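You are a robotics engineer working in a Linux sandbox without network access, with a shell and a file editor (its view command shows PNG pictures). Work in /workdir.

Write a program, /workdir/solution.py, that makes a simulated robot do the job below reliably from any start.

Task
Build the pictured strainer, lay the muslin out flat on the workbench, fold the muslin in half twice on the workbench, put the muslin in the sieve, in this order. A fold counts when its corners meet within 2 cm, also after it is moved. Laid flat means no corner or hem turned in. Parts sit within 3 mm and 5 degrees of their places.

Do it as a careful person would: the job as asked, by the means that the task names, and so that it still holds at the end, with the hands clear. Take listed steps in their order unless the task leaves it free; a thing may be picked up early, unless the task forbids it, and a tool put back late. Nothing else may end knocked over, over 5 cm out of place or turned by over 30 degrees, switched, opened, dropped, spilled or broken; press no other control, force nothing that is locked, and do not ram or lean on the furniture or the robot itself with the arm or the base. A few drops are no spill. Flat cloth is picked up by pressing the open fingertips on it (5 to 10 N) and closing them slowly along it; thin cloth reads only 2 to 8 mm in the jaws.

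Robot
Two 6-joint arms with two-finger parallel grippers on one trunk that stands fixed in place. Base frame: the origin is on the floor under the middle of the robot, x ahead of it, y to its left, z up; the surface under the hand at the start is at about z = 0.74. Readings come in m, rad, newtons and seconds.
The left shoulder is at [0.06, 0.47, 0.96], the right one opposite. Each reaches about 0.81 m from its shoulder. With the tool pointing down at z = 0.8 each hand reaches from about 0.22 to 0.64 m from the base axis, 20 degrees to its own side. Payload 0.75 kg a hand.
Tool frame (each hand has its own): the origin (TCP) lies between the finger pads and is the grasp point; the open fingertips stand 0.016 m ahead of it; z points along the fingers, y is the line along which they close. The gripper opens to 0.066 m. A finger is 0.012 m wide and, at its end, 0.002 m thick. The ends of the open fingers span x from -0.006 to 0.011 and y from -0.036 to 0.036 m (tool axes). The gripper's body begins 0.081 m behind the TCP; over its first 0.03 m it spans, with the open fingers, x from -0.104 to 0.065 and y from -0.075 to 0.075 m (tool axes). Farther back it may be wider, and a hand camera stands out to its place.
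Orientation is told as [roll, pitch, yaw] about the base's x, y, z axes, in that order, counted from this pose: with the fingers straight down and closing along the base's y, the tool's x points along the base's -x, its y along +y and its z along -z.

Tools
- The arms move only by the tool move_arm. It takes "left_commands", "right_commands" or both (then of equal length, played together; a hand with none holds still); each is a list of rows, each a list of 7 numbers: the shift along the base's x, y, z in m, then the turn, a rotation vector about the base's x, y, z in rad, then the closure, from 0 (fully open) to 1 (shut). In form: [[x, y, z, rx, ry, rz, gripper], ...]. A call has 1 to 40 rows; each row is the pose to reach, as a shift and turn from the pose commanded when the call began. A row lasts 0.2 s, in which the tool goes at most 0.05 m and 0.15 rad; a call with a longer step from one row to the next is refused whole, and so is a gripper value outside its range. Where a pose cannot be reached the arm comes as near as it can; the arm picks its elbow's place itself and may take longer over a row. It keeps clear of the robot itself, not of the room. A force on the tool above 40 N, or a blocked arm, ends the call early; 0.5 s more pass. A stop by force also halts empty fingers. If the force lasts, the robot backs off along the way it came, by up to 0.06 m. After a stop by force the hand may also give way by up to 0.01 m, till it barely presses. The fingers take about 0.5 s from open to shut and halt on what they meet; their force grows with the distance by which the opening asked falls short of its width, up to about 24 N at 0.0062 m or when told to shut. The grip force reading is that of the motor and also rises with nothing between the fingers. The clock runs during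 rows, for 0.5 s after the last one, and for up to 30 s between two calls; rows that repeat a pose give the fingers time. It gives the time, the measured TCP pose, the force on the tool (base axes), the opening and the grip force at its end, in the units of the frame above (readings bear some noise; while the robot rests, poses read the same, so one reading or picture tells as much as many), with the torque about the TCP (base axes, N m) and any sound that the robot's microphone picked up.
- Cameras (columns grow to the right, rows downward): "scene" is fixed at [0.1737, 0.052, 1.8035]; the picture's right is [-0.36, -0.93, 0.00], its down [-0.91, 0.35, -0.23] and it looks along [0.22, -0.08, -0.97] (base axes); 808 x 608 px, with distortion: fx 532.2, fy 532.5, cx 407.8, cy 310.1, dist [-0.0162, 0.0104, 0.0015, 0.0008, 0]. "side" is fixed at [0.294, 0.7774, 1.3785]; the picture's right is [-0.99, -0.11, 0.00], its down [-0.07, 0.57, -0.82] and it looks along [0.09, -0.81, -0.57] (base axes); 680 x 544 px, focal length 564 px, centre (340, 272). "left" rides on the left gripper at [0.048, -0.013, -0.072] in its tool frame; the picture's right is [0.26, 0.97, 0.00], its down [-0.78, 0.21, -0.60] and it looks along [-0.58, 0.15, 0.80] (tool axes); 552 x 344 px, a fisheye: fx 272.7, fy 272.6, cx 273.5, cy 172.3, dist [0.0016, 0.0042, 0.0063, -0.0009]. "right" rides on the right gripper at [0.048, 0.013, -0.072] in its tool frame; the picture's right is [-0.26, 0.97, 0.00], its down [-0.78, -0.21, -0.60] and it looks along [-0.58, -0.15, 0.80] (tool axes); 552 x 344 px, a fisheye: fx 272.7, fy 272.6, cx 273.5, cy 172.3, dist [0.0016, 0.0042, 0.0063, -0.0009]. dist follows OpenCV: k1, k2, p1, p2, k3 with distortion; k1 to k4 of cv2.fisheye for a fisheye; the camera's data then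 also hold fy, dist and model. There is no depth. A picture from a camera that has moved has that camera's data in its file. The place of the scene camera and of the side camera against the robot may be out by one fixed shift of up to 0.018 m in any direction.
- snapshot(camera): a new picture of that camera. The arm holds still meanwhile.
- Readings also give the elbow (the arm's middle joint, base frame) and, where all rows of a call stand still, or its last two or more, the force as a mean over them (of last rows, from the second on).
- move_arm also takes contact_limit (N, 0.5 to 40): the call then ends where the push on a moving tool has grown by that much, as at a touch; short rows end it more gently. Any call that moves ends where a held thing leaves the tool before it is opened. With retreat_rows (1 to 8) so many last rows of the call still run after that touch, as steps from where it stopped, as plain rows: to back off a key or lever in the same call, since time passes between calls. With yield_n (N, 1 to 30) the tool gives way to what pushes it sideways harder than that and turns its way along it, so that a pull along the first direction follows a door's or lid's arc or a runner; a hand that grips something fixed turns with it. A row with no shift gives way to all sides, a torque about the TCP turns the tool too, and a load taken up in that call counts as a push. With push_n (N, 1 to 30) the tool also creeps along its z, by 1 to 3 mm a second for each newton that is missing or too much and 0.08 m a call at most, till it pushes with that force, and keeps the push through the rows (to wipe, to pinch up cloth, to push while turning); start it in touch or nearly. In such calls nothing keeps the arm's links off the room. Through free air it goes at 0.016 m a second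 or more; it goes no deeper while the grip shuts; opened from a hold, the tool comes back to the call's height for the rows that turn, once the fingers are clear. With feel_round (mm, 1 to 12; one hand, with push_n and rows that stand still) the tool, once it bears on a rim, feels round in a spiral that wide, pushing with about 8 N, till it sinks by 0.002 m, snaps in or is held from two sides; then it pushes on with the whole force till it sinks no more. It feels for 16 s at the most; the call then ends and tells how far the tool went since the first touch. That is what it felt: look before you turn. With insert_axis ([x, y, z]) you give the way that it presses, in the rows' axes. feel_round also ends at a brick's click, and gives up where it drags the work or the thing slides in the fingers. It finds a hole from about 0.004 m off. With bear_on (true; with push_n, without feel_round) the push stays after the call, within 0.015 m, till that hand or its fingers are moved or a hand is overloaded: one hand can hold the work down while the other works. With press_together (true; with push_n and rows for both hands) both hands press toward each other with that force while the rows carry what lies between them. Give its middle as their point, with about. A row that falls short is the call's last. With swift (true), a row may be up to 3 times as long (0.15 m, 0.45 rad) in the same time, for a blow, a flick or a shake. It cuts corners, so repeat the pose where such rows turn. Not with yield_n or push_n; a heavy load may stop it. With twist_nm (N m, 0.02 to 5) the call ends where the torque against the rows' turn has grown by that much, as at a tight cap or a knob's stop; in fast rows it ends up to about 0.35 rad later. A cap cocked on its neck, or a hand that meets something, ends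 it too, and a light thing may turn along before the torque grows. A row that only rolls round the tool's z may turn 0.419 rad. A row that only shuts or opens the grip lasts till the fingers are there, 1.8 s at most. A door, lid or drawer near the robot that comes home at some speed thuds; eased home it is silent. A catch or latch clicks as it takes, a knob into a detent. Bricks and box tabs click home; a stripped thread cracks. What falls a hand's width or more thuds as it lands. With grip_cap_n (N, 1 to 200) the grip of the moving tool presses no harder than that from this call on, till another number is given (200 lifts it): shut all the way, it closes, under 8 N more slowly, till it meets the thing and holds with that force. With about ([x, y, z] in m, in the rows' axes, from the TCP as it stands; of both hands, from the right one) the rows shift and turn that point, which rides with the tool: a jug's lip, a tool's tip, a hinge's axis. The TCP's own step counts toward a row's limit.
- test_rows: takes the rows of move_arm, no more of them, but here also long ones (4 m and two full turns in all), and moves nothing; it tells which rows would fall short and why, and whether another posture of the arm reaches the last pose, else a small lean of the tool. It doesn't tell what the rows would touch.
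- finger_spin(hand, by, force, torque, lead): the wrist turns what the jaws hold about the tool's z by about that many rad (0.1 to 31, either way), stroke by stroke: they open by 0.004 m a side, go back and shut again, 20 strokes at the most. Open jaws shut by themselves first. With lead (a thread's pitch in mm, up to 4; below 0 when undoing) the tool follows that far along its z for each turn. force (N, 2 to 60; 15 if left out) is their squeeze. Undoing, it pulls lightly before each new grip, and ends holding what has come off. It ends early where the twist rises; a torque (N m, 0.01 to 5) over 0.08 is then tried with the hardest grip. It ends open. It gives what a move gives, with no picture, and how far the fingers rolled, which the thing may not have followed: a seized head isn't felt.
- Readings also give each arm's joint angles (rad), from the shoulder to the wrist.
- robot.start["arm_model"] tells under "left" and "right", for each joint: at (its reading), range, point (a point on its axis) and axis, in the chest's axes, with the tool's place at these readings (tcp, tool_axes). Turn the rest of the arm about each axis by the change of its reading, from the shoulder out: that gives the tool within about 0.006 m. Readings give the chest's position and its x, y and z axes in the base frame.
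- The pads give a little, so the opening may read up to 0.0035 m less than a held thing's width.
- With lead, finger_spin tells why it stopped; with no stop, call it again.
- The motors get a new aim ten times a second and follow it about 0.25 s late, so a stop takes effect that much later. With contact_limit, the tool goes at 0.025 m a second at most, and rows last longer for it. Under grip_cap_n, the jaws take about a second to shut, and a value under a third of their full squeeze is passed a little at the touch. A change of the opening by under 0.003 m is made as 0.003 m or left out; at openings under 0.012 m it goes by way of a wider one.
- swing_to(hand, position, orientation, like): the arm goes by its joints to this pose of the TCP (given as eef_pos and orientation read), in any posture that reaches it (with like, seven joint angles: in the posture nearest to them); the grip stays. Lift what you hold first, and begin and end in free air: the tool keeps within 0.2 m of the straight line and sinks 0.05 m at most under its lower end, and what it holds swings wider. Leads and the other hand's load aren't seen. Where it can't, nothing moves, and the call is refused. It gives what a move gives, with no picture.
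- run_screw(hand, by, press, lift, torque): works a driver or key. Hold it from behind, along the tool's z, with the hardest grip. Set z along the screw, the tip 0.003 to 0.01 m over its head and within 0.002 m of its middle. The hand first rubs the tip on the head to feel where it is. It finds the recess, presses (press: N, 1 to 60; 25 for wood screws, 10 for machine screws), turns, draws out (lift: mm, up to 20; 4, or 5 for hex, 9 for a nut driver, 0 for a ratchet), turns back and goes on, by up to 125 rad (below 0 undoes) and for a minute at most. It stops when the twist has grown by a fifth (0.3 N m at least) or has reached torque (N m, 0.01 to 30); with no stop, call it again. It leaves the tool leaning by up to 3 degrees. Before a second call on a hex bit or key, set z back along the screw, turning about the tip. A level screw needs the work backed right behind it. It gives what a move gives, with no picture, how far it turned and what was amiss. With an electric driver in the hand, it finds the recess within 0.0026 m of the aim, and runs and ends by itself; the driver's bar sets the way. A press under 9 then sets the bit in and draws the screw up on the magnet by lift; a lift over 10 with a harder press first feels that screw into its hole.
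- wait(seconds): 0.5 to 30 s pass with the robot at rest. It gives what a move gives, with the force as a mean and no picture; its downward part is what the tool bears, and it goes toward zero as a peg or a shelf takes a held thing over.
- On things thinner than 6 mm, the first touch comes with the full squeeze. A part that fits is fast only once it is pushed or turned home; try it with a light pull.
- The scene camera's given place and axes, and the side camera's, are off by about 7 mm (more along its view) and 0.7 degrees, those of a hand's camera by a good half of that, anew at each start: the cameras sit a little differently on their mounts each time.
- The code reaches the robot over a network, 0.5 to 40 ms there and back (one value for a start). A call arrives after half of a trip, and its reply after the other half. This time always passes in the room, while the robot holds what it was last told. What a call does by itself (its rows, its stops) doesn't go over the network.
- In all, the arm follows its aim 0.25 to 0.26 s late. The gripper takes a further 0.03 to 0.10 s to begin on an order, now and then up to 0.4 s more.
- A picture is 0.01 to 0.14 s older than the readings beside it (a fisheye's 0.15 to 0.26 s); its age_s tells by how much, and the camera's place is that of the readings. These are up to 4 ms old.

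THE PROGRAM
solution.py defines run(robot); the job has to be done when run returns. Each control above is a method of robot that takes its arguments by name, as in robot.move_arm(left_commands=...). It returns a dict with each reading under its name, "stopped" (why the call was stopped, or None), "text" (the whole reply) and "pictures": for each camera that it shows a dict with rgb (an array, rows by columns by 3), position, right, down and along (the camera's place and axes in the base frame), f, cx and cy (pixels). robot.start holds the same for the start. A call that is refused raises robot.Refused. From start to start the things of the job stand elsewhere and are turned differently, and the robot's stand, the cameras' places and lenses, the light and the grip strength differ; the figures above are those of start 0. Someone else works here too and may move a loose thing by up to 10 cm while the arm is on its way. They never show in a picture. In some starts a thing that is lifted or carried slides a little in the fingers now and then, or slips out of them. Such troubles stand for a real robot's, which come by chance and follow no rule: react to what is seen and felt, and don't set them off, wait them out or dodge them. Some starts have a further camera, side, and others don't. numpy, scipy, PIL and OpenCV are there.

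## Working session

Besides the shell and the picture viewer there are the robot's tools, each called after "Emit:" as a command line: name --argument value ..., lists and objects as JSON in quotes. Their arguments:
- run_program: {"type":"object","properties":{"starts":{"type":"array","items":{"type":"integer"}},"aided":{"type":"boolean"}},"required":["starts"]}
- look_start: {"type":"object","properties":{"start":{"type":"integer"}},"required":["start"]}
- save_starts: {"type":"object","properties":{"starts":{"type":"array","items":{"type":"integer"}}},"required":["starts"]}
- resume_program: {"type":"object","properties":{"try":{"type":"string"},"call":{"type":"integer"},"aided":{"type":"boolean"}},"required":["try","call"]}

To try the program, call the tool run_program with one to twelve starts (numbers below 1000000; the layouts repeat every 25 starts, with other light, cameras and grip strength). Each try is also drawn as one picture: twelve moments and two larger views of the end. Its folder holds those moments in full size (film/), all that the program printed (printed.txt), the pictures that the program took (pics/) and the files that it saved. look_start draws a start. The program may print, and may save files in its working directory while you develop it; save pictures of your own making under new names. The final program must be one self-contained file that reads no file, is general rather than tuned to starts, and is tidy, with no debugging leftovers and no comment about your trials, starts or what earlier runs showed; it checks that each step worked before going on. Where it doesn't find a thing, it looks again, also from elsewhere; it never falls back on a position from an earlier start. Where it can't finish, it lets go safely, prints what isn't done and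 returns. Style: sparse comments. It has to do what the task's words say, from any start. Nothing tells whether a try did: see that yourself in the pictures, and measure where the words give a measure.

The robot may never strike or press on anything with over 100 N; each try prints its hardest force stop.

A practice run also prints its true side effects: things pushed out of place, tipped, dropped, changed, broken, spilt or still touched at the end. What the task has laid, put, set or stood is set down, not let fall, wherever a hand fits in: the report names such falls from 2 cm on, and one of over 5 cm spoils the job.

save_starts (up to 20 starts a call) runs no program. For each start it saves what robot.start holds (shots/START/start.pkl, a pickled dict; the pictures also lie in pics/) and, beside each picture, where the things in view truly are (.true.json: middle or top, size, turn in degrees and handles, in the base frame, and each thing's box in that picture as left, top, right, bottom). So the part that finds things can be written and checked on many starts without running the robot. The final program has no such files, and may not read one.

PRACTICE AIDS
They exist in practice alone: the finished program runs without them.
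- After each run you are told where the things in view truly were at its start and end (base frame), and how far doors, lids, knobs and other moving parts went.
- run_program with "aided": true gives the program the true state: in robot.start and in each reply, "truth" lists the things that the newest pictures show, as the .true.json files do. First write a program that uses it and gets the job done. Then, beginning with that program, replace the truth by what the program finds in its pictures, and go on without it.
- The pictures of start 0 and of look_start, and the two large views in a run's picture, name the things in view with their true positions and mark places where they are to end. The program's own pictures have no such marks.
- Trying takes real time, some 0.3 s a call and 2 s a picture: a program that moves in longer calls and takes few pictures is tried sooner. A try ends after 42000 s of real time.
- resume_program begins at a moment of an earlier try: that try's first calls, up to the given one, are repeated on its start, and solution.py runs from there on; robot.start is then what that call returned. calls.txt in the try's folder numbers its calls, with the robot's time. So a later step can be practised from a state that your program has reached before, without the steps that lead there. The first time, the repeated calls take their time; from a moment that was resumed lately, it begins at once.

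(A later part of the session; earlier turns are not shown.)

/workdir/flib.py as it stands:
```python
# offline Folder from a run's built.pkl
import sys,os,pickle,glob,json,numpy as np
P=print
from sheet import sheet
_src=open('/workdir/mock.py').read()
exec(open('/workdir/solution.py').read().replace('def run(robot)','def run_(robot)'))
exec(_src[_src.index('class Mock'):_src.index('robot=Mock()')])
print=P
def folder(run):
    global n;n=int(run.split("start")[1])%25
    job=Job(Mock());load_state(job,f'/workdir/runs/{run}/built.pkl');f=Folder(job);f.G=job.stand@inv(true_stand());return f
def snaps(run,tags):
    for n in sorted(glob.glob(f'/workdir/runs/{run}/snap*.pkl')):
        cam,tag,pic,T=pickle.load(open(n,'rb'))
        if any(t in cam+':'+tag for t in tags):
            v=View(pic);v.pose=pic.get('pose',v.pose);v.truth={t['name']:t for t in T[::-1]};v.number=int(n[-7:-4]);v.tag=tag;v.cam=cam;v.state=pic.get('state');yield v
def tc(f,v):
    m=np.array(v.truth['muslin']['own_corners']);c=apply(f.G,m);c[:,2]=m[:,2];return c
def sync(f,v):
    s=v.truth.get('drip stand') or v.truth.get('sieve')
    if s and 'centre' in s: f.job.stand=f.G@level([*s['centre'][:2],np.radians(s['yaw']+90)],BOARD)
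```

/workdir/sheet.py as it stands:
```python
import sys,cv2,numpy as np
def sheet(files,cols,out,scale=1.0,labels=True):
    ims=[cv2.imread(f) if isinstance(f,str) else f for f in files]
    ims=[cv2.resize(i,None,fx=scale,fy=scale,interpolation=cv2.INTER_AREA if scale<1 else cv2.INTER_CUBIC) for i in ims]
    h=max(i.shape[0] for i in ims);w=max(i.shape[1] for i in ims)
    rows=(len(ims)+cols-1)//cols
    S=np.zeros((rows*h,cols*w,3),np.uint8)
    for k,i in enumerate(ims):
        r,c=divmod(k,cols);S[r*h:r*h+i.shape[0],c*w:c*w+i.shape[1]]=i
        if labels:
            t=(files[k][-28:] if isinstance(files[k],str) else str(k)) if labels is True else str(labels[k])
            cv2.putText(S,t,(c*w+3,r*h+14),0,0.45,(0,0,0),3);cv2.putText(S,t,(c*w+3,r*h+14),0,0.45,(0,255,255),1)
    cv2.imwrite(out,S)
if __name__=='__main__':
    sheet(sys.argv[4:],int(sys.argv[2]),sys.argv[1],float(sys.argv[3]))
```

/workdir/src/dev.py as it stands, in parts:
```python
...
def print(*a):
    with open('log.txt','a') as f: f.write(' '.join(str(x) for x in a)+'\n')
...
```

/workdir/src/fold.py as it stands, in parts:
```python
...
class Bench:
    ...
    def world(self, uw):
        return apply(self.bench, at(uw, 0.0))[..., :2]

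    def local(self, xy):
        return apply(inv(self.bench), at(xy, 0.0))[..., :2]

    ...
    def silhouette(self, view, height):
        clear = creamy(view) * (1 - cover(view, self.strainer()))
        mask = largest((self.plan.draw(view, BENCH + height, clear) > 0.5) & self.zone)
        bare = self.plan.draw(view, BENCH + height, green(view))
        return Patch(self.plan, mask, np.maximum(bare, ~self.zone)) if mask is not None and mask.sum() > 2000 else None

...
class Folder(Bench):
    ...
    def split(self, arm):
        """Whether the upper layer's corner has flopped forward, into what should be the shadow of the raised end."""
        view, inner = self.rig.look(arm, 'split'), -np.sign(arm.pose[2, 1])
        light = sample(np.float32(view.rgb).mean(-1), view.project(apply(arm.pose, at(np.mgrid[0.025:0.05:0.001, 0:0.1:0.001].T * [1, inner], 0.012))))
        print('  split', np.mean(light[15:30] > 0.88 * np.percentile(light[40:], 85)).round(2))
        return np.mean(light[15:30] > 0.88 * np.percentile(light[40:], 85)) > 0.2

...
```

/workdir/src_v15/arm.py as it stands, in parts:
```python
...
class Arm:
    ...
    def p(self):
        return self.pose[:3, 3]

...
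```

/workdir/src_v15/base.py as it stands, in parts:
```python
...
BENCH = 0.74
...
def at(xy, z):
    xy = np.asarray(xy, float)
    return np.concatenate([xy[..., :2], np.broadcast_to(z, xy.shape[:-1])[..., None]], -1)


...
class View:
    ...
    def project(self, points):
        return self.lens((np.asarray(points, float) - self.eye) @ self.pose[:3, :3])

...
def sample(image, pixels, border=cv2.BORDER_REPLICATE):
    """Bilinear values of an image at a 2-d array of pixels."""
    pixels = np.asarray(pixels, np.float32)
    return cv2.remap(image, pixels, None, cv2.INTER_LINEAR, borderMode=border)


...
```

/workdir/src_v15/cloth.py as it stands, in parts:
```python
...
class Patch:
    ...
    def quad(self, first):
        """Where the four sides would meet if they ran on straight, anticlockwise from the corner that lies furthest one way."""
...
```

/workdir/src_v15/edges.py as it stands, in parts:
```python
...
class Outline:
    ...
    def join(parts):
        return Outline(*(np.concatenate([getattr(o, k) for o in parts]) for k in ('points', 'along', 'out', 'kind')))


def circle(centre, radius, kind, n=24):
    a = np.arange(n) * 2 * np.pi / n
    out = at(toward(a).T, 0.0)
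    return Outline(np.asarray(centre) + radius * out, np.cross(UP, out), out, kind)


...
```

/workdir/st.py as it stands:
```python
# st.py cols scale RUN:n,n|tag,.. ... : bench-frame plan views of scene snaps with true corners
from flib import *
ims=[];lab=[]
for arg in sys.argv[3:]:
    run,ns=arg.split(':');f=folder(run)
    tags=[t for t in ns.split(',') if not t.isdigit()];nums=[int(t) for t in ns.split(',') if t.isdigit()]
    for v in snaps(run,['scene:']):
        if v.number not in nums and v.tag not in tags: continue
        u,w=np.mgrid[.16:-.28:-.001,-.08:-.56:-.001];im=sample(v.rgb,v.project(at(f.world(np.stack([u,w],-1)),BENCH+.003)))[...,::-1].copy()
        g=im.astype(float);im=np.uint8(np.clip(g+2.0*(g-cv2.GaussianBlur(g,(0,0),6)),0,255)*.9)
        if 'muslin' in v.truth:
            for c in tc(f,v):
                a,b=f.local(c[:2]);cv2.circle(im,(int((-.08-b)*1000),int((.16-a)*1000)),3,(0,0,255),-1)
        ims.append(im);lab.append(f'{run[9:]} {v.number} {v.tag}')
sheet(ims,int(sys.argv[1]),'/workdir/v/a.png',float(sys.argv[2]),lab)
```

View /workdir/v/a.png

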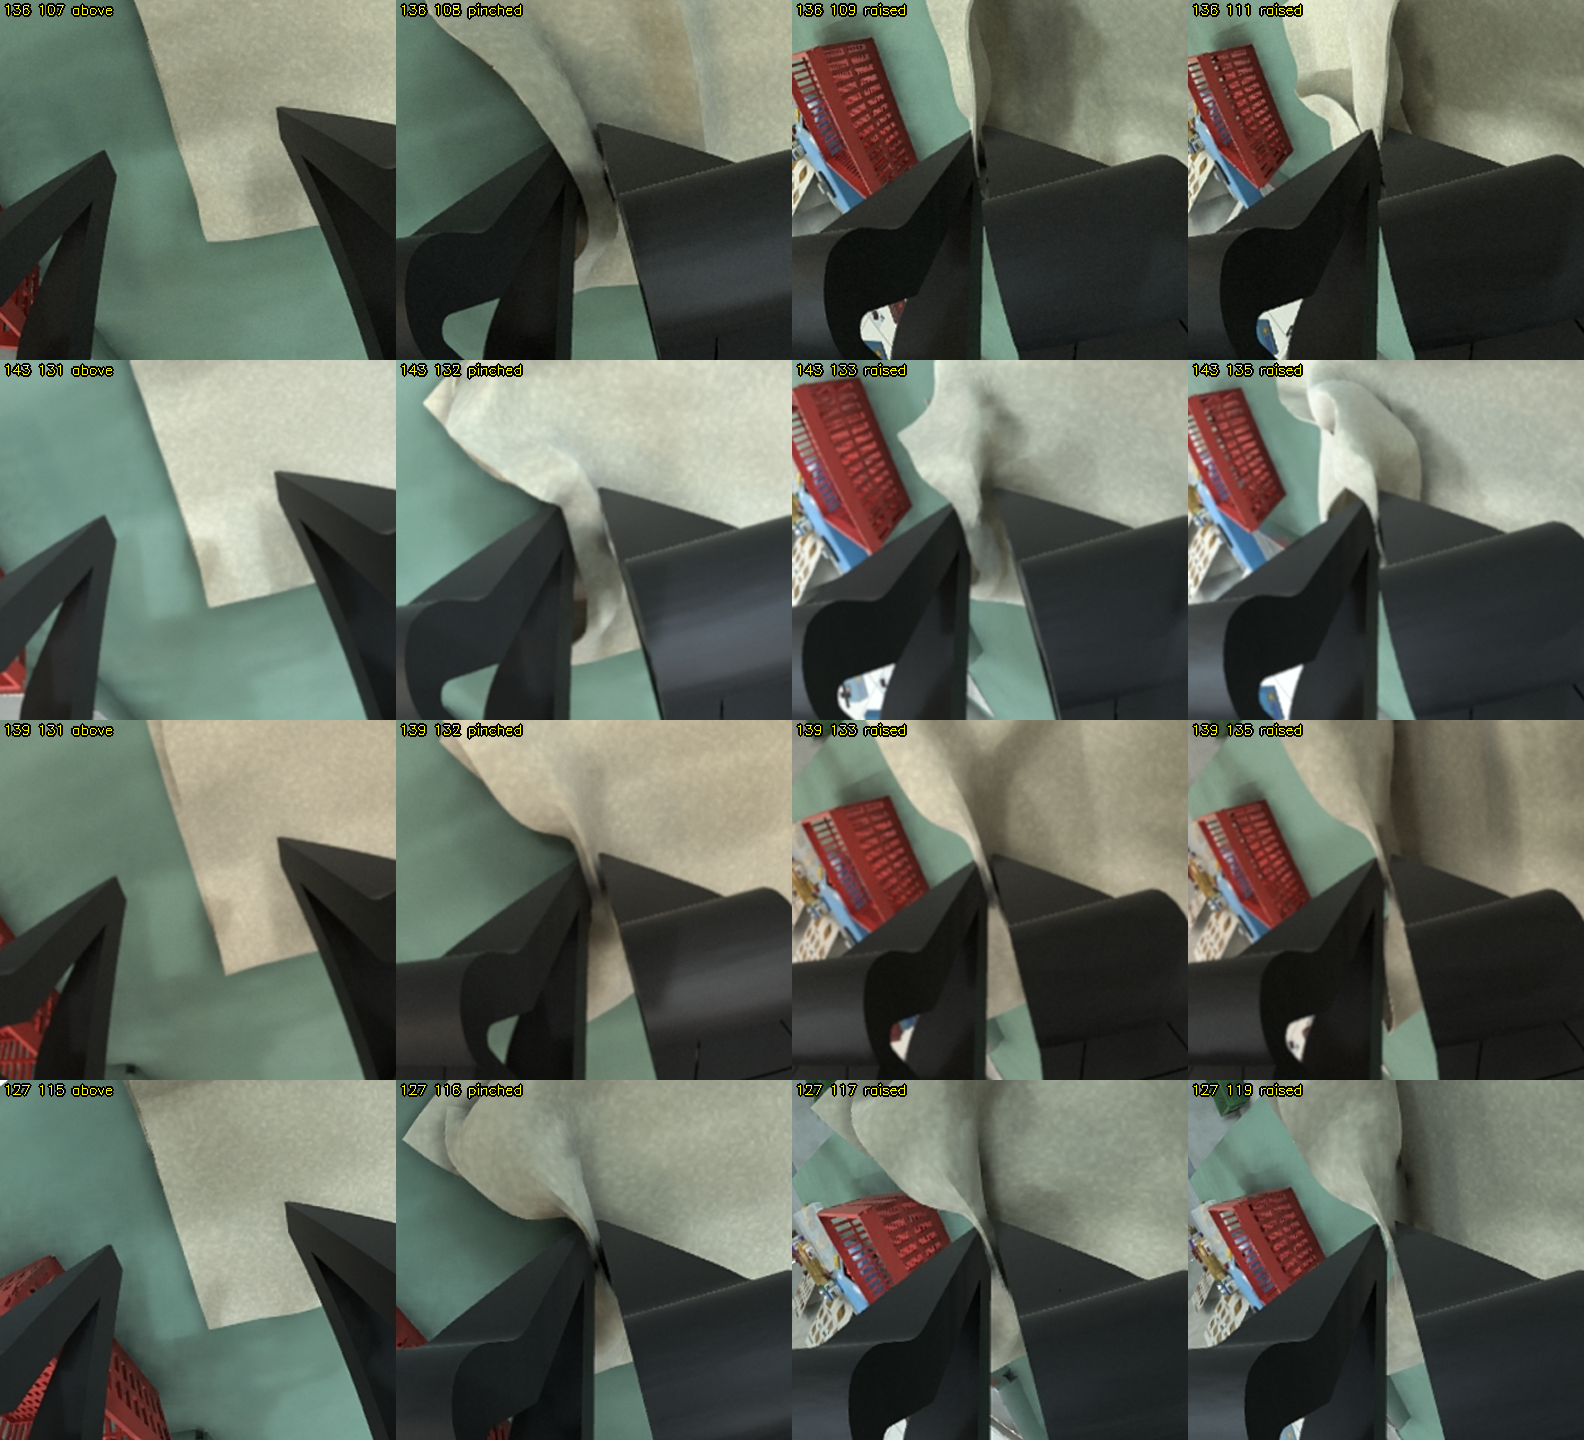

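```bash
cd /workdir && cat fl.sh; ./fl.sh 083 130 133 135 136 137 139 143
```

```text
#!/bin/bash
r=$1; shift
for s in "$@"; do echo "=== $s"; grep -E "^state|spread|iron|wipe|turn|relay|pull|SLIP|pinch [HT]|hang|RAW1|FOLD2|ROOM" runs/${r}_start$s/log.txt | tr -s ' ' | sed -E 's/\[ /[/g; s/ s-?[0-9]+//g; s/ at \[.*\]//; s/pinch (.*) # [0-9]+/\1/; s/ f -?[0-9]+ -?[0-9]+//; s/(RAW1|FOLD2).*/ \1/' | tr -d '\n' | sed 's/state /\n/g'; echo; done
=== 130

206 0.21 # 73 spread 1 H0 l1.4 t11 r1.9 t30 hang [217 197]
244 0.74 52/17z1 86/114z1 49/55z6 7/3z1 # 81 iron
267 0.89 47/24z11 5/17z31 1/28z7 48/24z1 # 82 iron
289 0.89 48/24z11 4/19z28 1/28z7 48/24z1 # 83 wipe
308 0.88 47/23z10 5/19z28 3/29z7 46/22z1 # 84 turn
350 0.89 45/26z1 43/23z10 2/14z29 2/26z7 # 88 iron
373 0.89 40/21z1 41/21z9 4/18z28 4/31z6 # 89 wipe wipe
411 0.89 44/25z1 44/22z10 5/18z28 4/28z6 # 90 relay -1 B H0 l1.9 t11 r1.9 t24 hang [225 253]
484 0.91 48/20z1 16/9z2 3/4z3 5/2z2 # 100 iron
507 1.0 3/4z1 2/3z1 4/4z2 7/2z1 # 101 H0 l1.4 t12 r1.8 t3 RAW1 SLIP folded
571 0.48 # 125 spread 1 T0 l1.9 t24 r1.9 t12 hang [209 230]
603 0.89 45/16z1 46/41z9 2/3z4 3/4z1 # 133 iron
625 0.98 3/6z1 4/6z1 4/3z4 3/4z1 # 134 H0 l1.6 t9 r1.9 t1 RAW1
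=== 133

262 0.24 # 82 spread 1 H0 l1.5 t9 r1.5 t24 hang [228 243]
298 0.72 -1/7z5 83/71z1 81/91z1 5/2z4 # 90 iron
320 0.76 0/7z5 84/88z1 75/77z1 6/4z5 # 91 wipe
344 0.76 0/7z5 82/88z1 75/77z1 6/3z5 # 92 turn
398 0.89 56/76z0 35/8z-5 4/7z5 1/4z8 # 97 pull
409 0.92 38/56z1 4/5z1 6/6z5 1/4z8 # 98 iron
431 0.96 33/68z1 3/5z1 6/5z5 0/4z8 # 99 wipe
450 0.93 38/75z1 6/7z1 5/5z5 1/5z8 # 100 relay -1 B H0 l1.8 t7 r1.8 t8 hang [225 262]
509 0.96 6/9z15 5/18z9 2/1z9 7/7z1 # 109 H0 l1.8 t24 r0.0 t25 H1 r1.8 t24 RAW1 FOLD2
=== 135

231 0.27 # 79 spread 1 H0 l2.0 t13 r1.7 t12 hang [257 206]
277 0.82 43/33z16 70/74z1 4/5z1 19/41z1 # 88 iron
300 0.97 2/2z11 12/9z12 3/5z1 26/36z1 # 89 wipe
312 0.98 2/2z11 9/5z11 2/4z1 24/36z1 # 90 turn
352 0.98 22/38z1 3/3z10 5/2z11 2/4z2 # 94 iron
374 0.99 6/4z1 3/3z10 6/3z11 2/5z2 # 95 H0 l2.0 t11 r0.0 t26 H1 r0.0 t26 H2 r2.3 t17 RAW1 SLIP folded
466 0.46 # 124 spread 1 T0 l0.0 t24 r2.0 t16 T1 l1.7 t20 hang [194 206]
516 0.78 75/92z3 68/38z12 4/5z14 1/5z1 # 134 iron
539 0.9 36/39z1 25/29z1 4/5z14 0/6z1 # 135 iron
562 0.93 28/43z1 11/1z4 4/5z14 0/6z1 # 136 wipe wipe
583 0.95 24/43z1 -1/1z4 3/5z14 -1/7z1 # 137 relay 1 A H0 l2.0 t5 r0.0 t28 H1 r2.3 t12 hang [236 236]
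670 0.91 2/1z4 45/28z3 0/5z1 17/20z10 # 149 iron
692 0.95 3/2z5 3/4z5 0/4z1 6/8z4 # 150 H0 l1.7 t7 r1.7 t19 RAW1
=== 136

208 0.23 # 73 spread 1 H0 l1.9 t8 r0.0 t23 H1 r0.0 t35 H2 r1.5 t21 hang [243 251]
259 0.89 5/4z3 49/76z24 5/3z1 18/45z1 # 85 iron
281 0.95 4/3z2 2/1z2 3/4z1 32/62z1 # 86 turn
342 0.96 25/52z1 5/5z2 0/0z2 3/5z1 # 92 iron
363 0.98 4/4z1 5/3z2 2/3z2 4/5z1 # 93 H0 l1.9 t12 r1.9 t14 RAW1 SLIP folded
415 0.45 # 119 spread 1 T0 l1.1 t15 r1.9 t11 T1 l2.3 t9 hang [235 228]
465 0.48 34/22z4 35/3z3 115/170z1 119/278z4 # 129 spread -1 T0 l2.3 t9 r2.3 t18 hang [238 224]
509 0.58 67/34z1 124/314z1 62/12z1 7/3z1 # 137 iron
531 0.57 61/22z1 124/317z1 68/42z1 5/1z1 # 138 spread 1 H0 l2.3 t12 r1.9 t8 hang [255 233]
563 0.47 # 146 spread -1 T0 l0.0 t31 r0.0 t33 T1 l3.0 t25 r1.9 t24 hang [205 220]
613 0.73 79/84z12 60/50z2 12/28z23 55/61z5 # 158 iron
636 0.87 51/43z25 1/5z1 13/31z23 55/60z7 # 159 iron
658 0.87 49/44z23 0/4z1 13/31z23 52/57z9 # 160 wipe
=== 137

271 0.23 # 83 spread 1 H0 l1.8 t15 r2.2 t9 hang [203 218]
311 0.67 84/48z4 76/70z1 3/10z1 72/67z1 # 92 iron
334 0.9 4/1z1 5/5z12 4/9z1 61/72z1 # 93 turn
376 0.89 64/78z1 43/4z-4 3/2z11 3/5z1 # 97 pull
388 0.93 44/61z1 3/7z1 4/4z12 2/5z1 # 98 iron
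410 0.95 8/8z13 3/11z1 29/20z12 3/7z1 # 99 relay 0 B H0 l1.9 t18 r0.0 t27 H1 r1.7 t11 hang [240 248]
454 0.84 63/73z22 60/64z2 3/4z4 0/5z2 # 108 iron
476 0.97 -1/3z2 1/7z8 -3/3z3 3/3z3 # 109 H0 l1.6 t7 r1.3 t16 RAW1 SLIP folded
519 0.49 # 125 spread 1 T0 l2.2 t14 r0.0 t24 T1 r3.4 t12 hang [241 29]
574 0.47 # 135 spread -1 T0 l2.0 t17 r2.2 t93 hang [185 115]
619 0.76 67/29z9 105/104z-77 33/16z11 3/5z7 # 143 iron
643 0.94 17/22z16 7/2z1 12/6z10 3/5z5 # 144 wipe
656 0.95 10/12z13 7/3z1 11/7z10 4/7z5 # 145 H0 l2.2 t20 r1.9 t12 RAW1 SLIP folded
698 0.48 # 161 spread 1 T0 l1.8 t18 r1.4 t17 hang [21 217]
=== 139

228 0.2 # 82 spread 1 H0 l0.0 t22 r2.0 t21 H1 l1.5 t19 hang [183 222]
280 0.75 65/50z1 64/75z18 5/4z1 42/41z5 # 94 iron
302 0.97 6/1z1 10/17z17 4/2z1 21/21z16 # 95 turn
348 0.97 21/25z16 6/4z1 8/13z17 4/5z1 # 101 iron
369 0.96 21/24z16 7/6z1 7/14z17 4/5z1 # 102 wipe
381 0.96 18/14z16 8/5z1 8/14z17 4/4z1 # 103 relay 0 B H0 l1.8 t3 r2.0 t8 hang [260 247]
414 0.96 2/12z8 -1/4z11 16/22z1 4/4z1 # 110 turn
454 0.92 31/11z10 22/29z1 6/4z1 13/13z8 # 114 iron
475 0.95 9/1z14 10/8z1 8/5z1 4/12z8 # 115 H0 l1.5 t23 r2.0 t17 RAW1 FOLD2
=== 143

289 0.27 # 100 spread 1 H0 l2.1 t19 r1.7 t4 hang [242 224]
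334 0.83 36/33z11 54/52z1 3/2z1 36/37z2 # 109 iron
358 0.97 2/3z8 9/10z10 4/3z1 8/7z4 # 110 H0 l2.1 t17 r2.5 t11 RAW1 SLIP folded
427 0.41 # 143 spread 1 T0 l1.9 t22 r2.7 t4 hang [227 237]
473 0.46 # 151 spread -1 T0 l1.7 t28 r2.9 t19 hang [219 217]
504 0.51 87/11z19 5/6z1 80/18z12 126/305z1 # 159 spread 1 H0 l2.5 t17 r1.7 t23 hang [232 228]
542 0.35 # 167 spread -1 T0 l0.0 t21 r1.5 t28 T1 l2.1 t21 hang [186 240]
588 0.68 68/83z13 94/126z16 50/4z14 19/48z5 # 177 iron
611 0.84 0/2z1 61/49z1 40/4z11 20/48z6 # 178 iron
634 0.84 -1/2z1 64/57z1 43/3z10 20/48z6 # 179 wipe
652 0.82 0/3z1 67/66z1 45/3z10 20/49z6 # 180 turn
694 0.77 79/64z1 54/8z12 20/53z6 5/17z1 # 184 iron
718 0.95 3/2z1 3/5z9 21/54z6 -1/6z1 # 185 relay 0 B H0 l1.9 t6 r1.9 t9 hang [260 216]
```

```bash
cd /workdir && python3 st.py 5 .75 083_start130:81,82 083_start133:90,99 083_start136:119,129,137,146,158,159 083_start143:143,151,159,167,177,178 083_start135:134,136 083_start137:135,143
```

```text
(no output)
```

View /workdir/v/a.png

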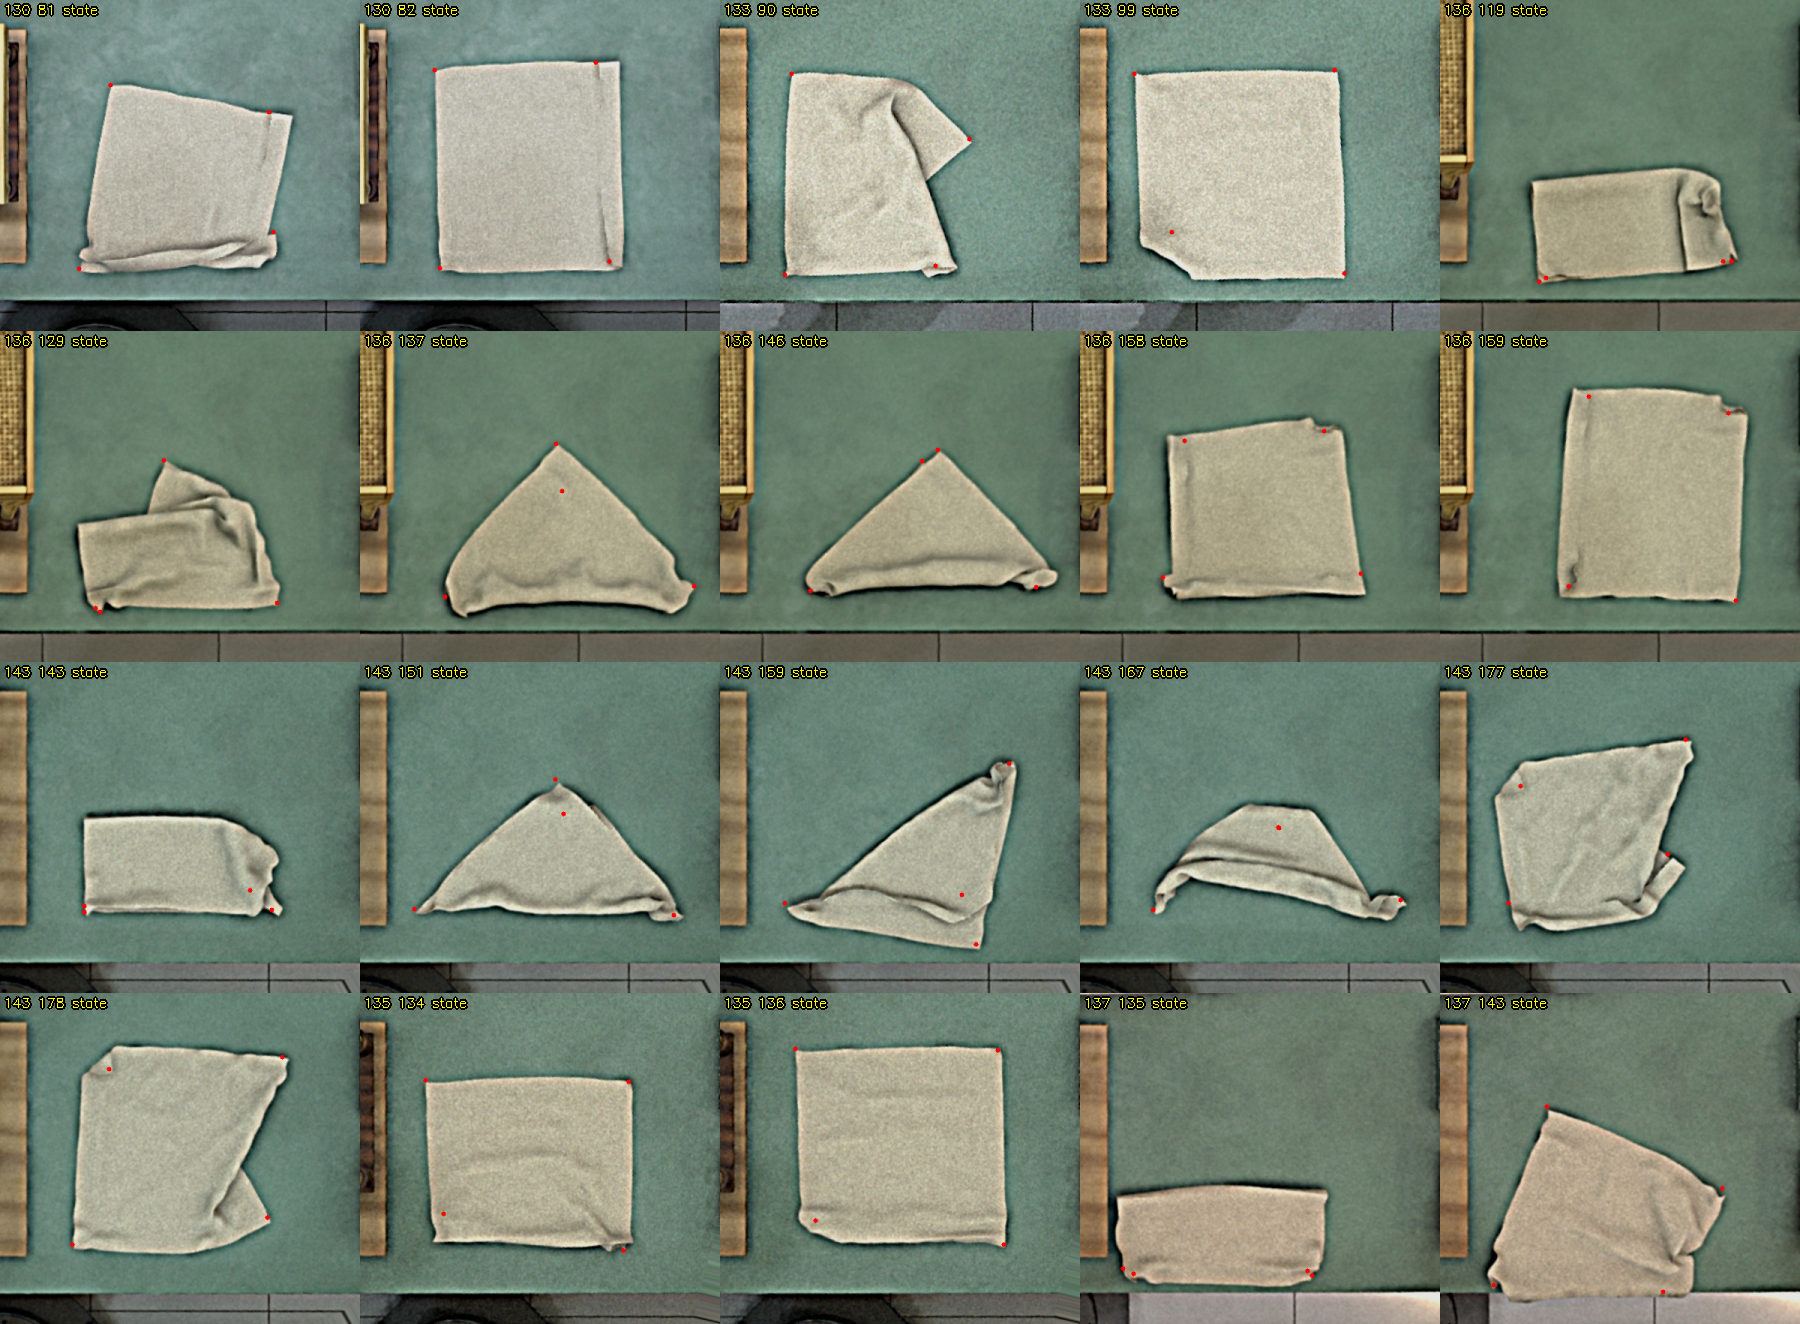

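```bash
cd /workdir && cat > t96.py <<'E'
import glob,re,sys,numpy as np
def nums(s): return [int(x) for x in re.findall(r'-?\d+',s)]
f=lambda x:','.join(map(str,x))
for d in sorted(glob.glob('runs/0[789]*_start*')):
    if d[5:8] not in sys.argv[1:]: continue
    L=[l.strip() for l in open(d+'/log.txt')]
    for i,s in enumerate(L):
        if s.startswith('RAW1'):
            def last(k): return next((x for x in L[:i][::-1] if x.startswith(k)),'')
            fo=next((x for x in L[i:i+3] if x.startswith('folded')),'')
            st=last('state').split();p=last('pinch').split();h=nums(last('half'))
            print(d[5:8]+'_'+d.split('start')[1],'|',*st[3:7],'|',p[1],'half',f(h[:2]),'ld',f(h[2:4]),'off',f(h[5:9]),'land',f(nums(last('land'))),'| r1',f(nums(s[4:])[1:5]),'z',f(nums(s[4:])[6:8]),'|',f(nums(fo)[:4]),f(nums(fo)[4:]),'#',nums(s)[-1])
E
python3 t96.py 078 083
```

```text
078_100 | 3/5z1 2/6z9 8/13z13 3/2z1 | H0 half 0,4 ld 15,8 off -1,3,-1,-2 land 2,2 | r1 23,-3,1,11 z 2,19 | -1,5,3,4 0,6,0,0 # 108
078_101 | 8/3z18 7/9z22 2/7z1 9/10z9 | H0 half 3,0 ld 0,-3 off 5,-1,1,-6 land 1,-3 | r1 -7,7,-10,15 z 5,8 | 3,7,-6,-6 0,2,7,0 # 126
078_103 | 7/10z6 6/8z11 3/3z1 10/10z11 | H0 half 4,0 ld 0,-2 off 8,-1,-2,1 land -2,-2 | r1 -1,-3,5,0 z 6,13 | -2,3,1,-3 1,0,0,2 # 110
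078_104 | 1/1z11 7/11z24 4/5z1 7/5z1 | H0 half 1,0 ld 11,6 off 5,4,6,-4 land 0,-1 | r1 10,-1,-4,6 z 8,8 | -6,1,3,3 0,0,0,0 # 107
078_104 | -2/7z6 5/6z1 1/4z1 7/6z1 | H0 half 1,0 ld 20,9 off 2,6,-1,-1 land -4,-2 | r1 -8,-4,12,7 z 10,2 | -2,5,1,-2 0,1,0,6 # 141
078_106 | 6/2z4 3/1z1 5/4z4 2/5z12 | H0 half 0,1 ld -1,5 off 5,4,5,0 land 0,0 | r1 15,-3,-7,2 z 2,2 | 0,0,5,4 4,0,0,0 # 118
078_109 | 13/14z16 4/9z1 8/4z13 3/10z1 | H1 half 2,0 ld -3,2 off 5,1,6,4 land 0,-1 | r1 10,-17,3,-3 z 21,8 | 1,1,3,-1 0,0,1,0 # 113
078_113 | -1/4z5 6/10z1 2/6z2 4/6z6 | H0 half 3,7 ld 18,29 off 3,6,4,-3 land -8,-1 | r1 -5,-9,23,14 z 11,2 | -4,2,2,1 0,0,0,4 # 121
078_115 | 7/4z11 1/5z1 3/2z1 5/4z1 | H1 half 0,0 ld 3,4 off 0,4,0,1 land 0,0 | r1 13,-1,6,4 z 2,2 | -5,2,4,0 0,0,0,1 # 99
078_116 | 9/8z11 7/4z5 4/1z3 0/3z1 | H0 half 1,1 ld 3,-6 off 1,2,5,-3 land 1,0 | r1 23,5,1,2 z 4,4 | -4,2,6,4 4,0,0,0 # 138
078_119 | 1/3z6 6/9z5 4/8z1 6/4z2 | H0 half 0,0 ld 18,26 off 3,1,5,-3 land -9,-5 | r1 -12,2,6,8 z 10,2 | -3,2,3,1 2,9,0,0 # 105
078_119 | 0/2z3 6/2z2 3/7z1 0/5z3 | H0 half 1,0 ld 18,15 off 2,5,2,-2 land -1,-1 | r1 -3,4,-8,15 z 7,15 | -3,-4,1,-4 0,0,0,2 # 129
078_120 | -2/9z5 9/14z2 4/4z1 14/20z1 | H1 half 9,10 ld 7,17 off 5,2,2,-5 land -2,-3 | r1 -6,-2,2,10 z 31,17 | -10,0,3,2 13,0,0,2 # 112
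078_120 | 0/4z1 2/5z9 2/1z1 6/8z1 | H0 half 7,3 ld 4,5 off 2,0,4,-4 land -2,-2 | r1 8,6,4,12 z 7,15 | -6,1,3,7 4,0,0,0 # 136
078_122 | 1/7z5 4/5z1 3/6z1 6/3z2 | H0 half 0,0 ld 5,-4 off 4,2,3,-1 land -5,-1 | r1 -9,-3,8,4 z 14,2 | 0,-1,2,-3 1,0,0,0 # 102
083_127 | 4/4z5 2/6z6 3/3z1 8/7z11 | H0 half 1,0 ld -4,-1 off 1,4,1,-1 land 2,0,-7,0 | r1 2,3,8,15 z 10,13 | 2,2,2,3 2,0,0,0 # 113
083_130 | 3/4z1 2/3z1 4/4z2 7/2z1 | H0 half 0,0 ld -1,10 off 0,1,2,-1 land 0,0,0,-1 | r1 7,2,7,10 z 2,4 | -2,-1,6,-9 0,0,0,0 # 122
083_130 | 3/6z1 4/6z1 4/3z4 3/4z1 | H0 half 1,3 ld -7,8 off -1,4,1,2 land 0,0,0,-1 | r1 4,5,3,12 z 7,4 | 3,0,2,-3 0,1,0,0 # 147
083_132 | 3/4z7 9/8z9 6/6z1 8/6z8 | H0 half 2,2 ld -5,3 off 4,6,3,-4 land 3,3,-3,-5 | r1 -18,-16,7,-2 z 1,6 | 5,-1,0,4 13,4,6,0 # 113
083_133 | 6/9z15 5/18z9 2/1z9 7/7z1 | H1 half 0,0 ld -12,3 off 1,4,0,0 land 2,2,-1,0 | r1 -7,1,-9,14 z 7,5 | 0,5,4,6 3,6,0,0 # 133
083_135 | 6/4z1 3/3z10 6/3z11 2/5z2 | H2 half 0,1 ld 7,21 off 1,0,5,-6 land 1,0,-2,-3 | r1 2,-9,-5,10 z 6,11 | 0,-16,-1,-4 6,0,0,0 # 121
083_135 | 3/2z5 3/4z5 0/4z1 6/8z4 | H0 half 13,1 ld 30,22 off 2,-2,3,-2 land 1,0,-3,-6 | r1 -2,-10,7,14 z 5,2 | 2,8,4,-5 11,6,2,0 # 170
083_136 | 4/4z1 5/3z2 2/3z2 4/5z1 | H0 half 0,0 ld -5,1 off 0,0,1,0 land 0,0,1,0 | r1 5,-7,3,1 z 9,8 | 1,2,3,3 0,0,0,0 # 105
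083_137 | -1/3z2 1/7z8 -3/3z3 3/3z3 | H0 half 2,1 ld 7,-2 off 13,2,5,0 land 5,0,0,-4 | r1 12,-7,-18,13 z 17,13 | -11,-10,-1,5 0,10,0,0 # 122
083_137 | 10/12z13 7/3z1 11/7z10 4/7z5 | H0 half 2,13 ld 20,11 off 21,3,1,0 land 0,0,0,0 | r1 -15,-18,0,8 z 5,18 | -9,-16,2,9 19,0,0,0 # 158
083_139 | 9/1z14 10/8z1 8/5z1 4/12z8 | H0 half 0,2 ld -4,-4 off 20,-1,2,2 land 0,0,0,-1 | r1 -6,13,-5,8 z 8,2 | -1,3,5,5 5,0,0,0 # 129
083_142 | 4/2z5 5/7z10 3/4z1 12/11z8 | H0 half 7,0 ld 2,5 off 12,3,-2,3 land 1,1,-2,-2 | r1 -4,-8,8,-4 z 9,4 | 4,-1,5,-5 8,4,0,0 # 112
083_143 | 2/3z8 9/10z10 4/3z1 8/7z4 | H0 half 0,0 ld 11,19 off 2,5,1,1 land 1,1,-1,-1 | r1 -5,-3,3,18 z 11,12 | -1,-8,4,-2 0,0,7,5 # 129
083_146 | 4/5z1 6/3z5 3/3z1 5/4z1 | H0 half 1,0 ld -1,6 off 3,4,5,-3 land 0,0,-1,-5 | r1 4,3,-3,7 z 11,9 | -3,1,2,4 2,0,0,0 # 104
083_148 | 8/6z1 12/23z20 5/5z1 7/7z5 | H0 half 0,1 ld -4,5 off 2,3,-2,0 land 1,3,-2,-3 | r1 -3,-11,15,18 z 1,21 | 12,-9,1,-19 4,6,7,0 # 116
083_148 | 1/8z5 4/13z19 5/9z1 1/3z5 | H0 half 7,0 ld 13,7 off -3,2,-5,-1 land -1,1,0,1 | r1 7,3,-2,22 z 4,20 | 1,0,1,-9 0,6,3,0 # 144
```

```bash
cd /workdir && cat > sv.py <<'E'
# sv.py cols scale RUN:n,n : strip/packet plan views with fitted quad
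from flib import *
ims=[];lab=[]
for arg in sys.argv[3:]:
    run,ns=arg.split(':');f=folder(run)
    for v in snaps(run,['scene:']):
        if str(v.number) not in ns.split(','): continue
        sync(f,v)
        u,w=np.mgrid[-.02:-.27:-.0005,-.11:-.53:-.0005];im=sample(v.rgb,v.project(at(f.world(np.stack([u,w],-1)),BENCH+.005)))[...,::-1].copy()
        g=im.astype(float);im=np.uint8(np.clip(g+2.0*(cv2.GaussianBlur(g,(0,0),2)-cv2.GaussianBlur(g,(0,0),14)),0,255)*.9)
        def px(c): a,b=f.local(c[:2]);return int((-.11-b)*2000),int((-.02-a)*2000)
        for c in tc(f,v): cv2.circle(im,px(c),3,(0,0,255),-1)
        box=f.silhouette(v,.005).quad(f.leftward-f.ahead);cv2.polylines(im,[np.array([px(c) for c in box])],True,(255,0,0),1)
        ims.append(im);lab.append(f'{run[9:]} {v.number} {v.tag}')
sheet(ims,int(sys.argv[1]),'/workdir/v/a.png',float(sys.argv[2]),lab)
E
python3 sv.py 3 .7 083_start130:123 083_start135:122 083_start137:123,159 083_start143:130 083_start148:117,145 083_start132:114 083_start139:130
```

```text
(no output)
```

View /workdir/v/a.png

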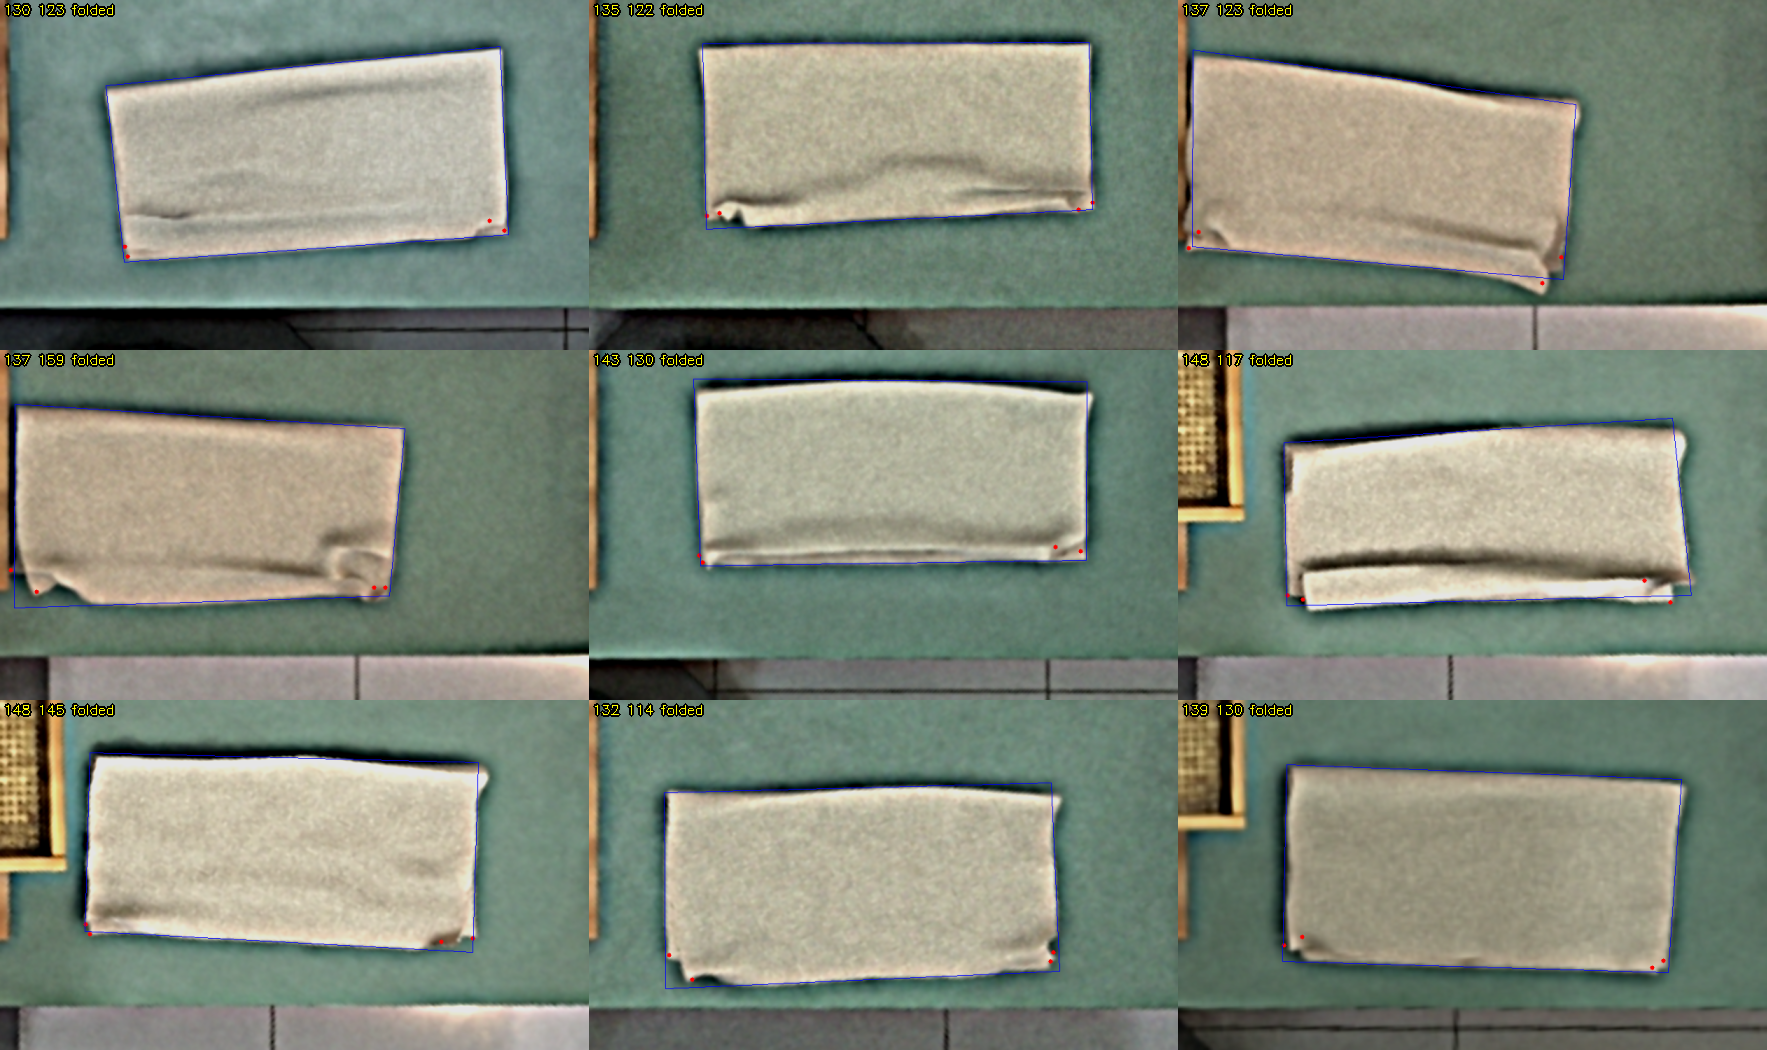

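```bash
cd /workdir && cat src/cloth.py
```

```text
SIDE = 0.272


def cross(a, b):
    return a[..., 0] * b[..., 1] - a[..., 1] * b[..., 0]


def turned(v, a):
    return v @ spin(2, a)[:2, :2].T


def line_through(points):
    fit = cv2.fitLine(np.float32(points * 1000), cv2.DIST_L1, 0, 0.01, 0.01).ravel().astype(float)
    return fit[2:] / 1000, fit[:2]


def meeting(first, second):
    (p, d), (q, e) = first, second
    return p + d * cross(q - p, e) / (cross(d, e) or 1e-9)


def creamy(view):
    """How much each pixel looks like the muslin rather than the bench, the wood or the robot."""
    a, b, light = tints(view).transpose(2, 0, 1)
    return ramp(a, 0.04, 0.18) * ramp(a - 0.5 * b, 0.44, 0.36) * ramp(light - 3 * b, -1.1, -0.7)


def green(view):
    return ramp(tints(view)[..., 0], 0.13, 0.07)


def largest(mask):
    labels, n = ndimage.label(cv2.morphologyEx(mask.astype(np.uint8), cv2.MORPH_OPEN, np.ones((3, 3), np.uint8)))
    return ndimage.binary_fill_holes(labels == 1 + np.argmax(np.bincount(labels.ravel())[1:])) if n else None


class Corner:
    """A point of a silhouette, the direction into the cloth, the outline's turn there, and the slant at which to pinch it."""

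    def __init__(self, p, inward, turn=np.pi / 2, slant=0.0):
        self.p, self.inward, self.turn, self.slant = p, inward, turn, slant

    def slanted(self, slant):
        return Corner(self.p, self.inward, self.turn, slant)


class Patch:
    """The muslin's silhouette, as an anticlockwise line of points a millimetre apart; free marks those beside bare bench."""

    def __init__(self, plan, mask, bare):
        self.plan, self.mask, self.bare, self.area = plan, np.float32(mask), np.float32(bare * ~mask), mask.sum() * plan.step ** 2
        self.middle = plan.world(np.argwhere(mask).mean(0)[::-1])
        rim = max(cv2.findContours(mask.astype(np.uint8), cv2.RETR_EXTERNAL, cv2.CHAIN_APPROX_NONE)[0], key=len)[:, 0]
        rim = ndimage.gaussian_filter1d(plan.world(rim), 1.5, axis=0, mode='wrap')
        rim = rim if cross(rim, np.roll(rim, -1, 0)).sum() > 0 else rim[::-1]
        rim = np.vstack([rim, rim[:1]])
        run = np.r_[0, np.cumsum(norm(np.diff(rim, axis=0)))]
        self.rim = np.stack([np.interp(np.arange(0, run[-1], 0.001), run, rim[:, k]) for k in (0, 1)], -1)
        self.along = unit(np.roll(self.rim, -4, 0) - np.roll(self.rim, 4, 0))
        outside = self.rim + 0.005 * self.along[:, ::-1] * [1, -1]
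        self.free = sample(self.bare, plan.cell(outside)[None], cv2.BORDER_CONSTANT)[0] > 0.5

    def corners(self, n=15, least=0.5):
        back, ahead = np.roll(self.rim, n, 0) - self.rim, np.roll(self.rim, -n, 0) - self.rim
        turn = np.arctan2(cross(-back, ahead), np.sum(-back * ahead, -1))
        peaks = np.flatnonzero((turn == ndimage.maximum_filter1d(turn, 2 * n - 5, mode='wrap')) & (turn > least))
        return [Corner(self.rim[i], unit(unit(back[i]) + unit(ahead[i])), turn[i]) for i in peaks]

    def edge(self, a, b, reach, trim=0.15):
        """The points of the outline that run along the middle of a line."""
        way = unit(b - a)
        share = (self.rim - a) @ way / norm(b - a)
        return self.rim[self.free & (np.abs(share - 0.5) < 0.5 - trim) & (np.abs(cross(way, self.rim - a)) < reach) & (self.along @ way > 0.8)]

    def quad(self, first):
        """Where the four sides would meet if they ran on straight, anticlockwise from the corner that lies furthest one way."""
        box = cv2.boxPoints(cv2.minAreaRect(np.float32(self.rim * 1000))).astype(float) / 1000
        box = box if cross(box[1] - box[0], box[2] - box[1]) > 0 else box[::-1]
        box, lines = np.roll(box, -np.argmax(box @ first), 0), []
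        for a, b in zip(box, np.roll(box, -1, 0)):
            points = self.edge(a, b, 0.05)
            lines.append(line_through(points if len(points) > 30 else np.array([a, b])))
        return np.array([meeting(lines[k], lines[k - 1]) for k in range(4)])

    def square(self, first):
        """The square that the cloth would fill if it lay flat, anticlockwise from the corner that lies furthest one way."""
        rim, out = self.rim[::3], self.along[::3, ::-1] * [1, -1]

        def place(axis):
            s = rim @ axis
            ends = s.min() + SIDE / 2, s.max() - SIDE / 2
            middles = np.arange(min(ends) - 0.02, max(ends) + 0.02, 0.002)
            beyond = np.abs(s - middles[:, None]) - SIDE / 2
            score = np.sum((np.abs(out @ axis) > 0.97) * (1 - 0.2 * out @ first) * np.exp(-(beyond / 0.004) ** 2) - (beyond > 0.007), 1)
            return score.max(), middles[np.argmax(score)] * axis

        angles = np.radians(np.arange(180))
        scores, middles = zip(*map(place, toward(angles).T))
        k = np.argmax(np.add(scores[:90], scores[90:]))
        middle, axes = middles[k] + middles[k + 90], SIDE / 2 * toward(angles[[k, k + 90]]).T

        def shape(x):
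            return np.array([[1 + x[3], x[5] + x[2]], [x[5] - x[2], 1 + x[4]]]) @ axes

        def beyond(x):
            return (np.abs((rim - middle - x[:2]) @ inv(shape(x))).max(1) - 1) * SIDE / 2

        x, _ = solve(beyond, np.zeros(6), [0.01, 0.01, 0.05, 0.01, 0.01, 0.006], np.full(len(rim), 8e3), 0.005)
        box = middle + x[:2] + np.array([[1, 1], [-1, 1], [-1, -1], [1, -1]]) @ shape(x)
        return np.roll(box, -np.argmax(box @ first), 0)

    def align(self, box, reach, turn=1e-4, sides=(0, 1, 2, 3)):
        """A box moved so that some of its sides lie on the outline."""
        rows, misses, middle = [np.zeros(3)], [0.0], box.mean(0)
        for k in sides:
            points, normal = self.edge(box[k], box[k - 3], reach, 0.07), turned(unit(box[k - 3] - box[k]), np.pi / 2)
            rows += [[*normal, cross(p - middle, normal)] for p in points]
            misses += list((points - box[k]) @ normal)
        x, rows = np.zeros(3), np.array(rows)
        for scale in (reach, 0.005):
            x, _ = solve(lambda x: rows @ x - misses, x, [reach / 2, reach / 2, turn], np.full(len(rows), 2e4), scale)
        return middle + x[:2] + turned(box - middle, x[2])

    def flaws(self, box, reach=SIDE / 2):
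        """For each corner of a box, the side of a square as large as what the cloth lacks or has too much near it."""
        cells = np.stack(np.meshgrid(*[np.arange(-0.02, reach, 0.001)] * 2), -1)
        depth, out = cells.min(-1), []
        for k, p in enumerate(box):
            sides = box[[k - 1, k - 3]] - p
            filled, bare = (sample(layer, self.plan.cell(p + cells @ unit(sides))) for layer in (self.mask, self.bare))
            wrong = bare * (depth > 0.003 + 0.02 * cells.max(-1)) + filled * (depth < -0.005)
            out.append(0.001 * np.sqrt(np.sum(wrong * np.all(cells < norm(sides) / 2, -1))))
        return np.array(out)

    def tip(self, p, inward):
        """The outermost point of the outline along a line through p."""
        return Corner(self.rim[np.argmin((self.rim - p) @ inward + 0.7 * np.abs(cross(inward, self.rim - p)))], inward)

    def tips(self, quad):
        return [self.tip(p, unit(unit(quad[k - 1] - p) + unit(quad[k - 3] - p))) for k, p in enumerate(quad)]

    def bluntness(self, corner):
        """How far a corner stays short of where the hems on either side of it would meet."""
        around = np.roll(self.rim, -np.argmin(norm(self.rim - corner.p)), 0)
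        return (corner.p - meeting(line_through(around[18:50]), line_through(around[-50:-18]))) @ corner.inward

    def confirm(self, corner, reach):
        """A corner from another picture, as this one has it if it shows it well."""
        seen = self.tip(corner.p, corner.inward)
        around = np.argmin(norm(self.rim - seen.p)) + np.arange(-5, 6)
        clear = norm(seen.p - corner.p) < reach and self.free[around % len(self.free)].mean() > 0.7
        return Corner(seen.p, corner.inward, corner.turn, corner.slant) if clear else corner
```

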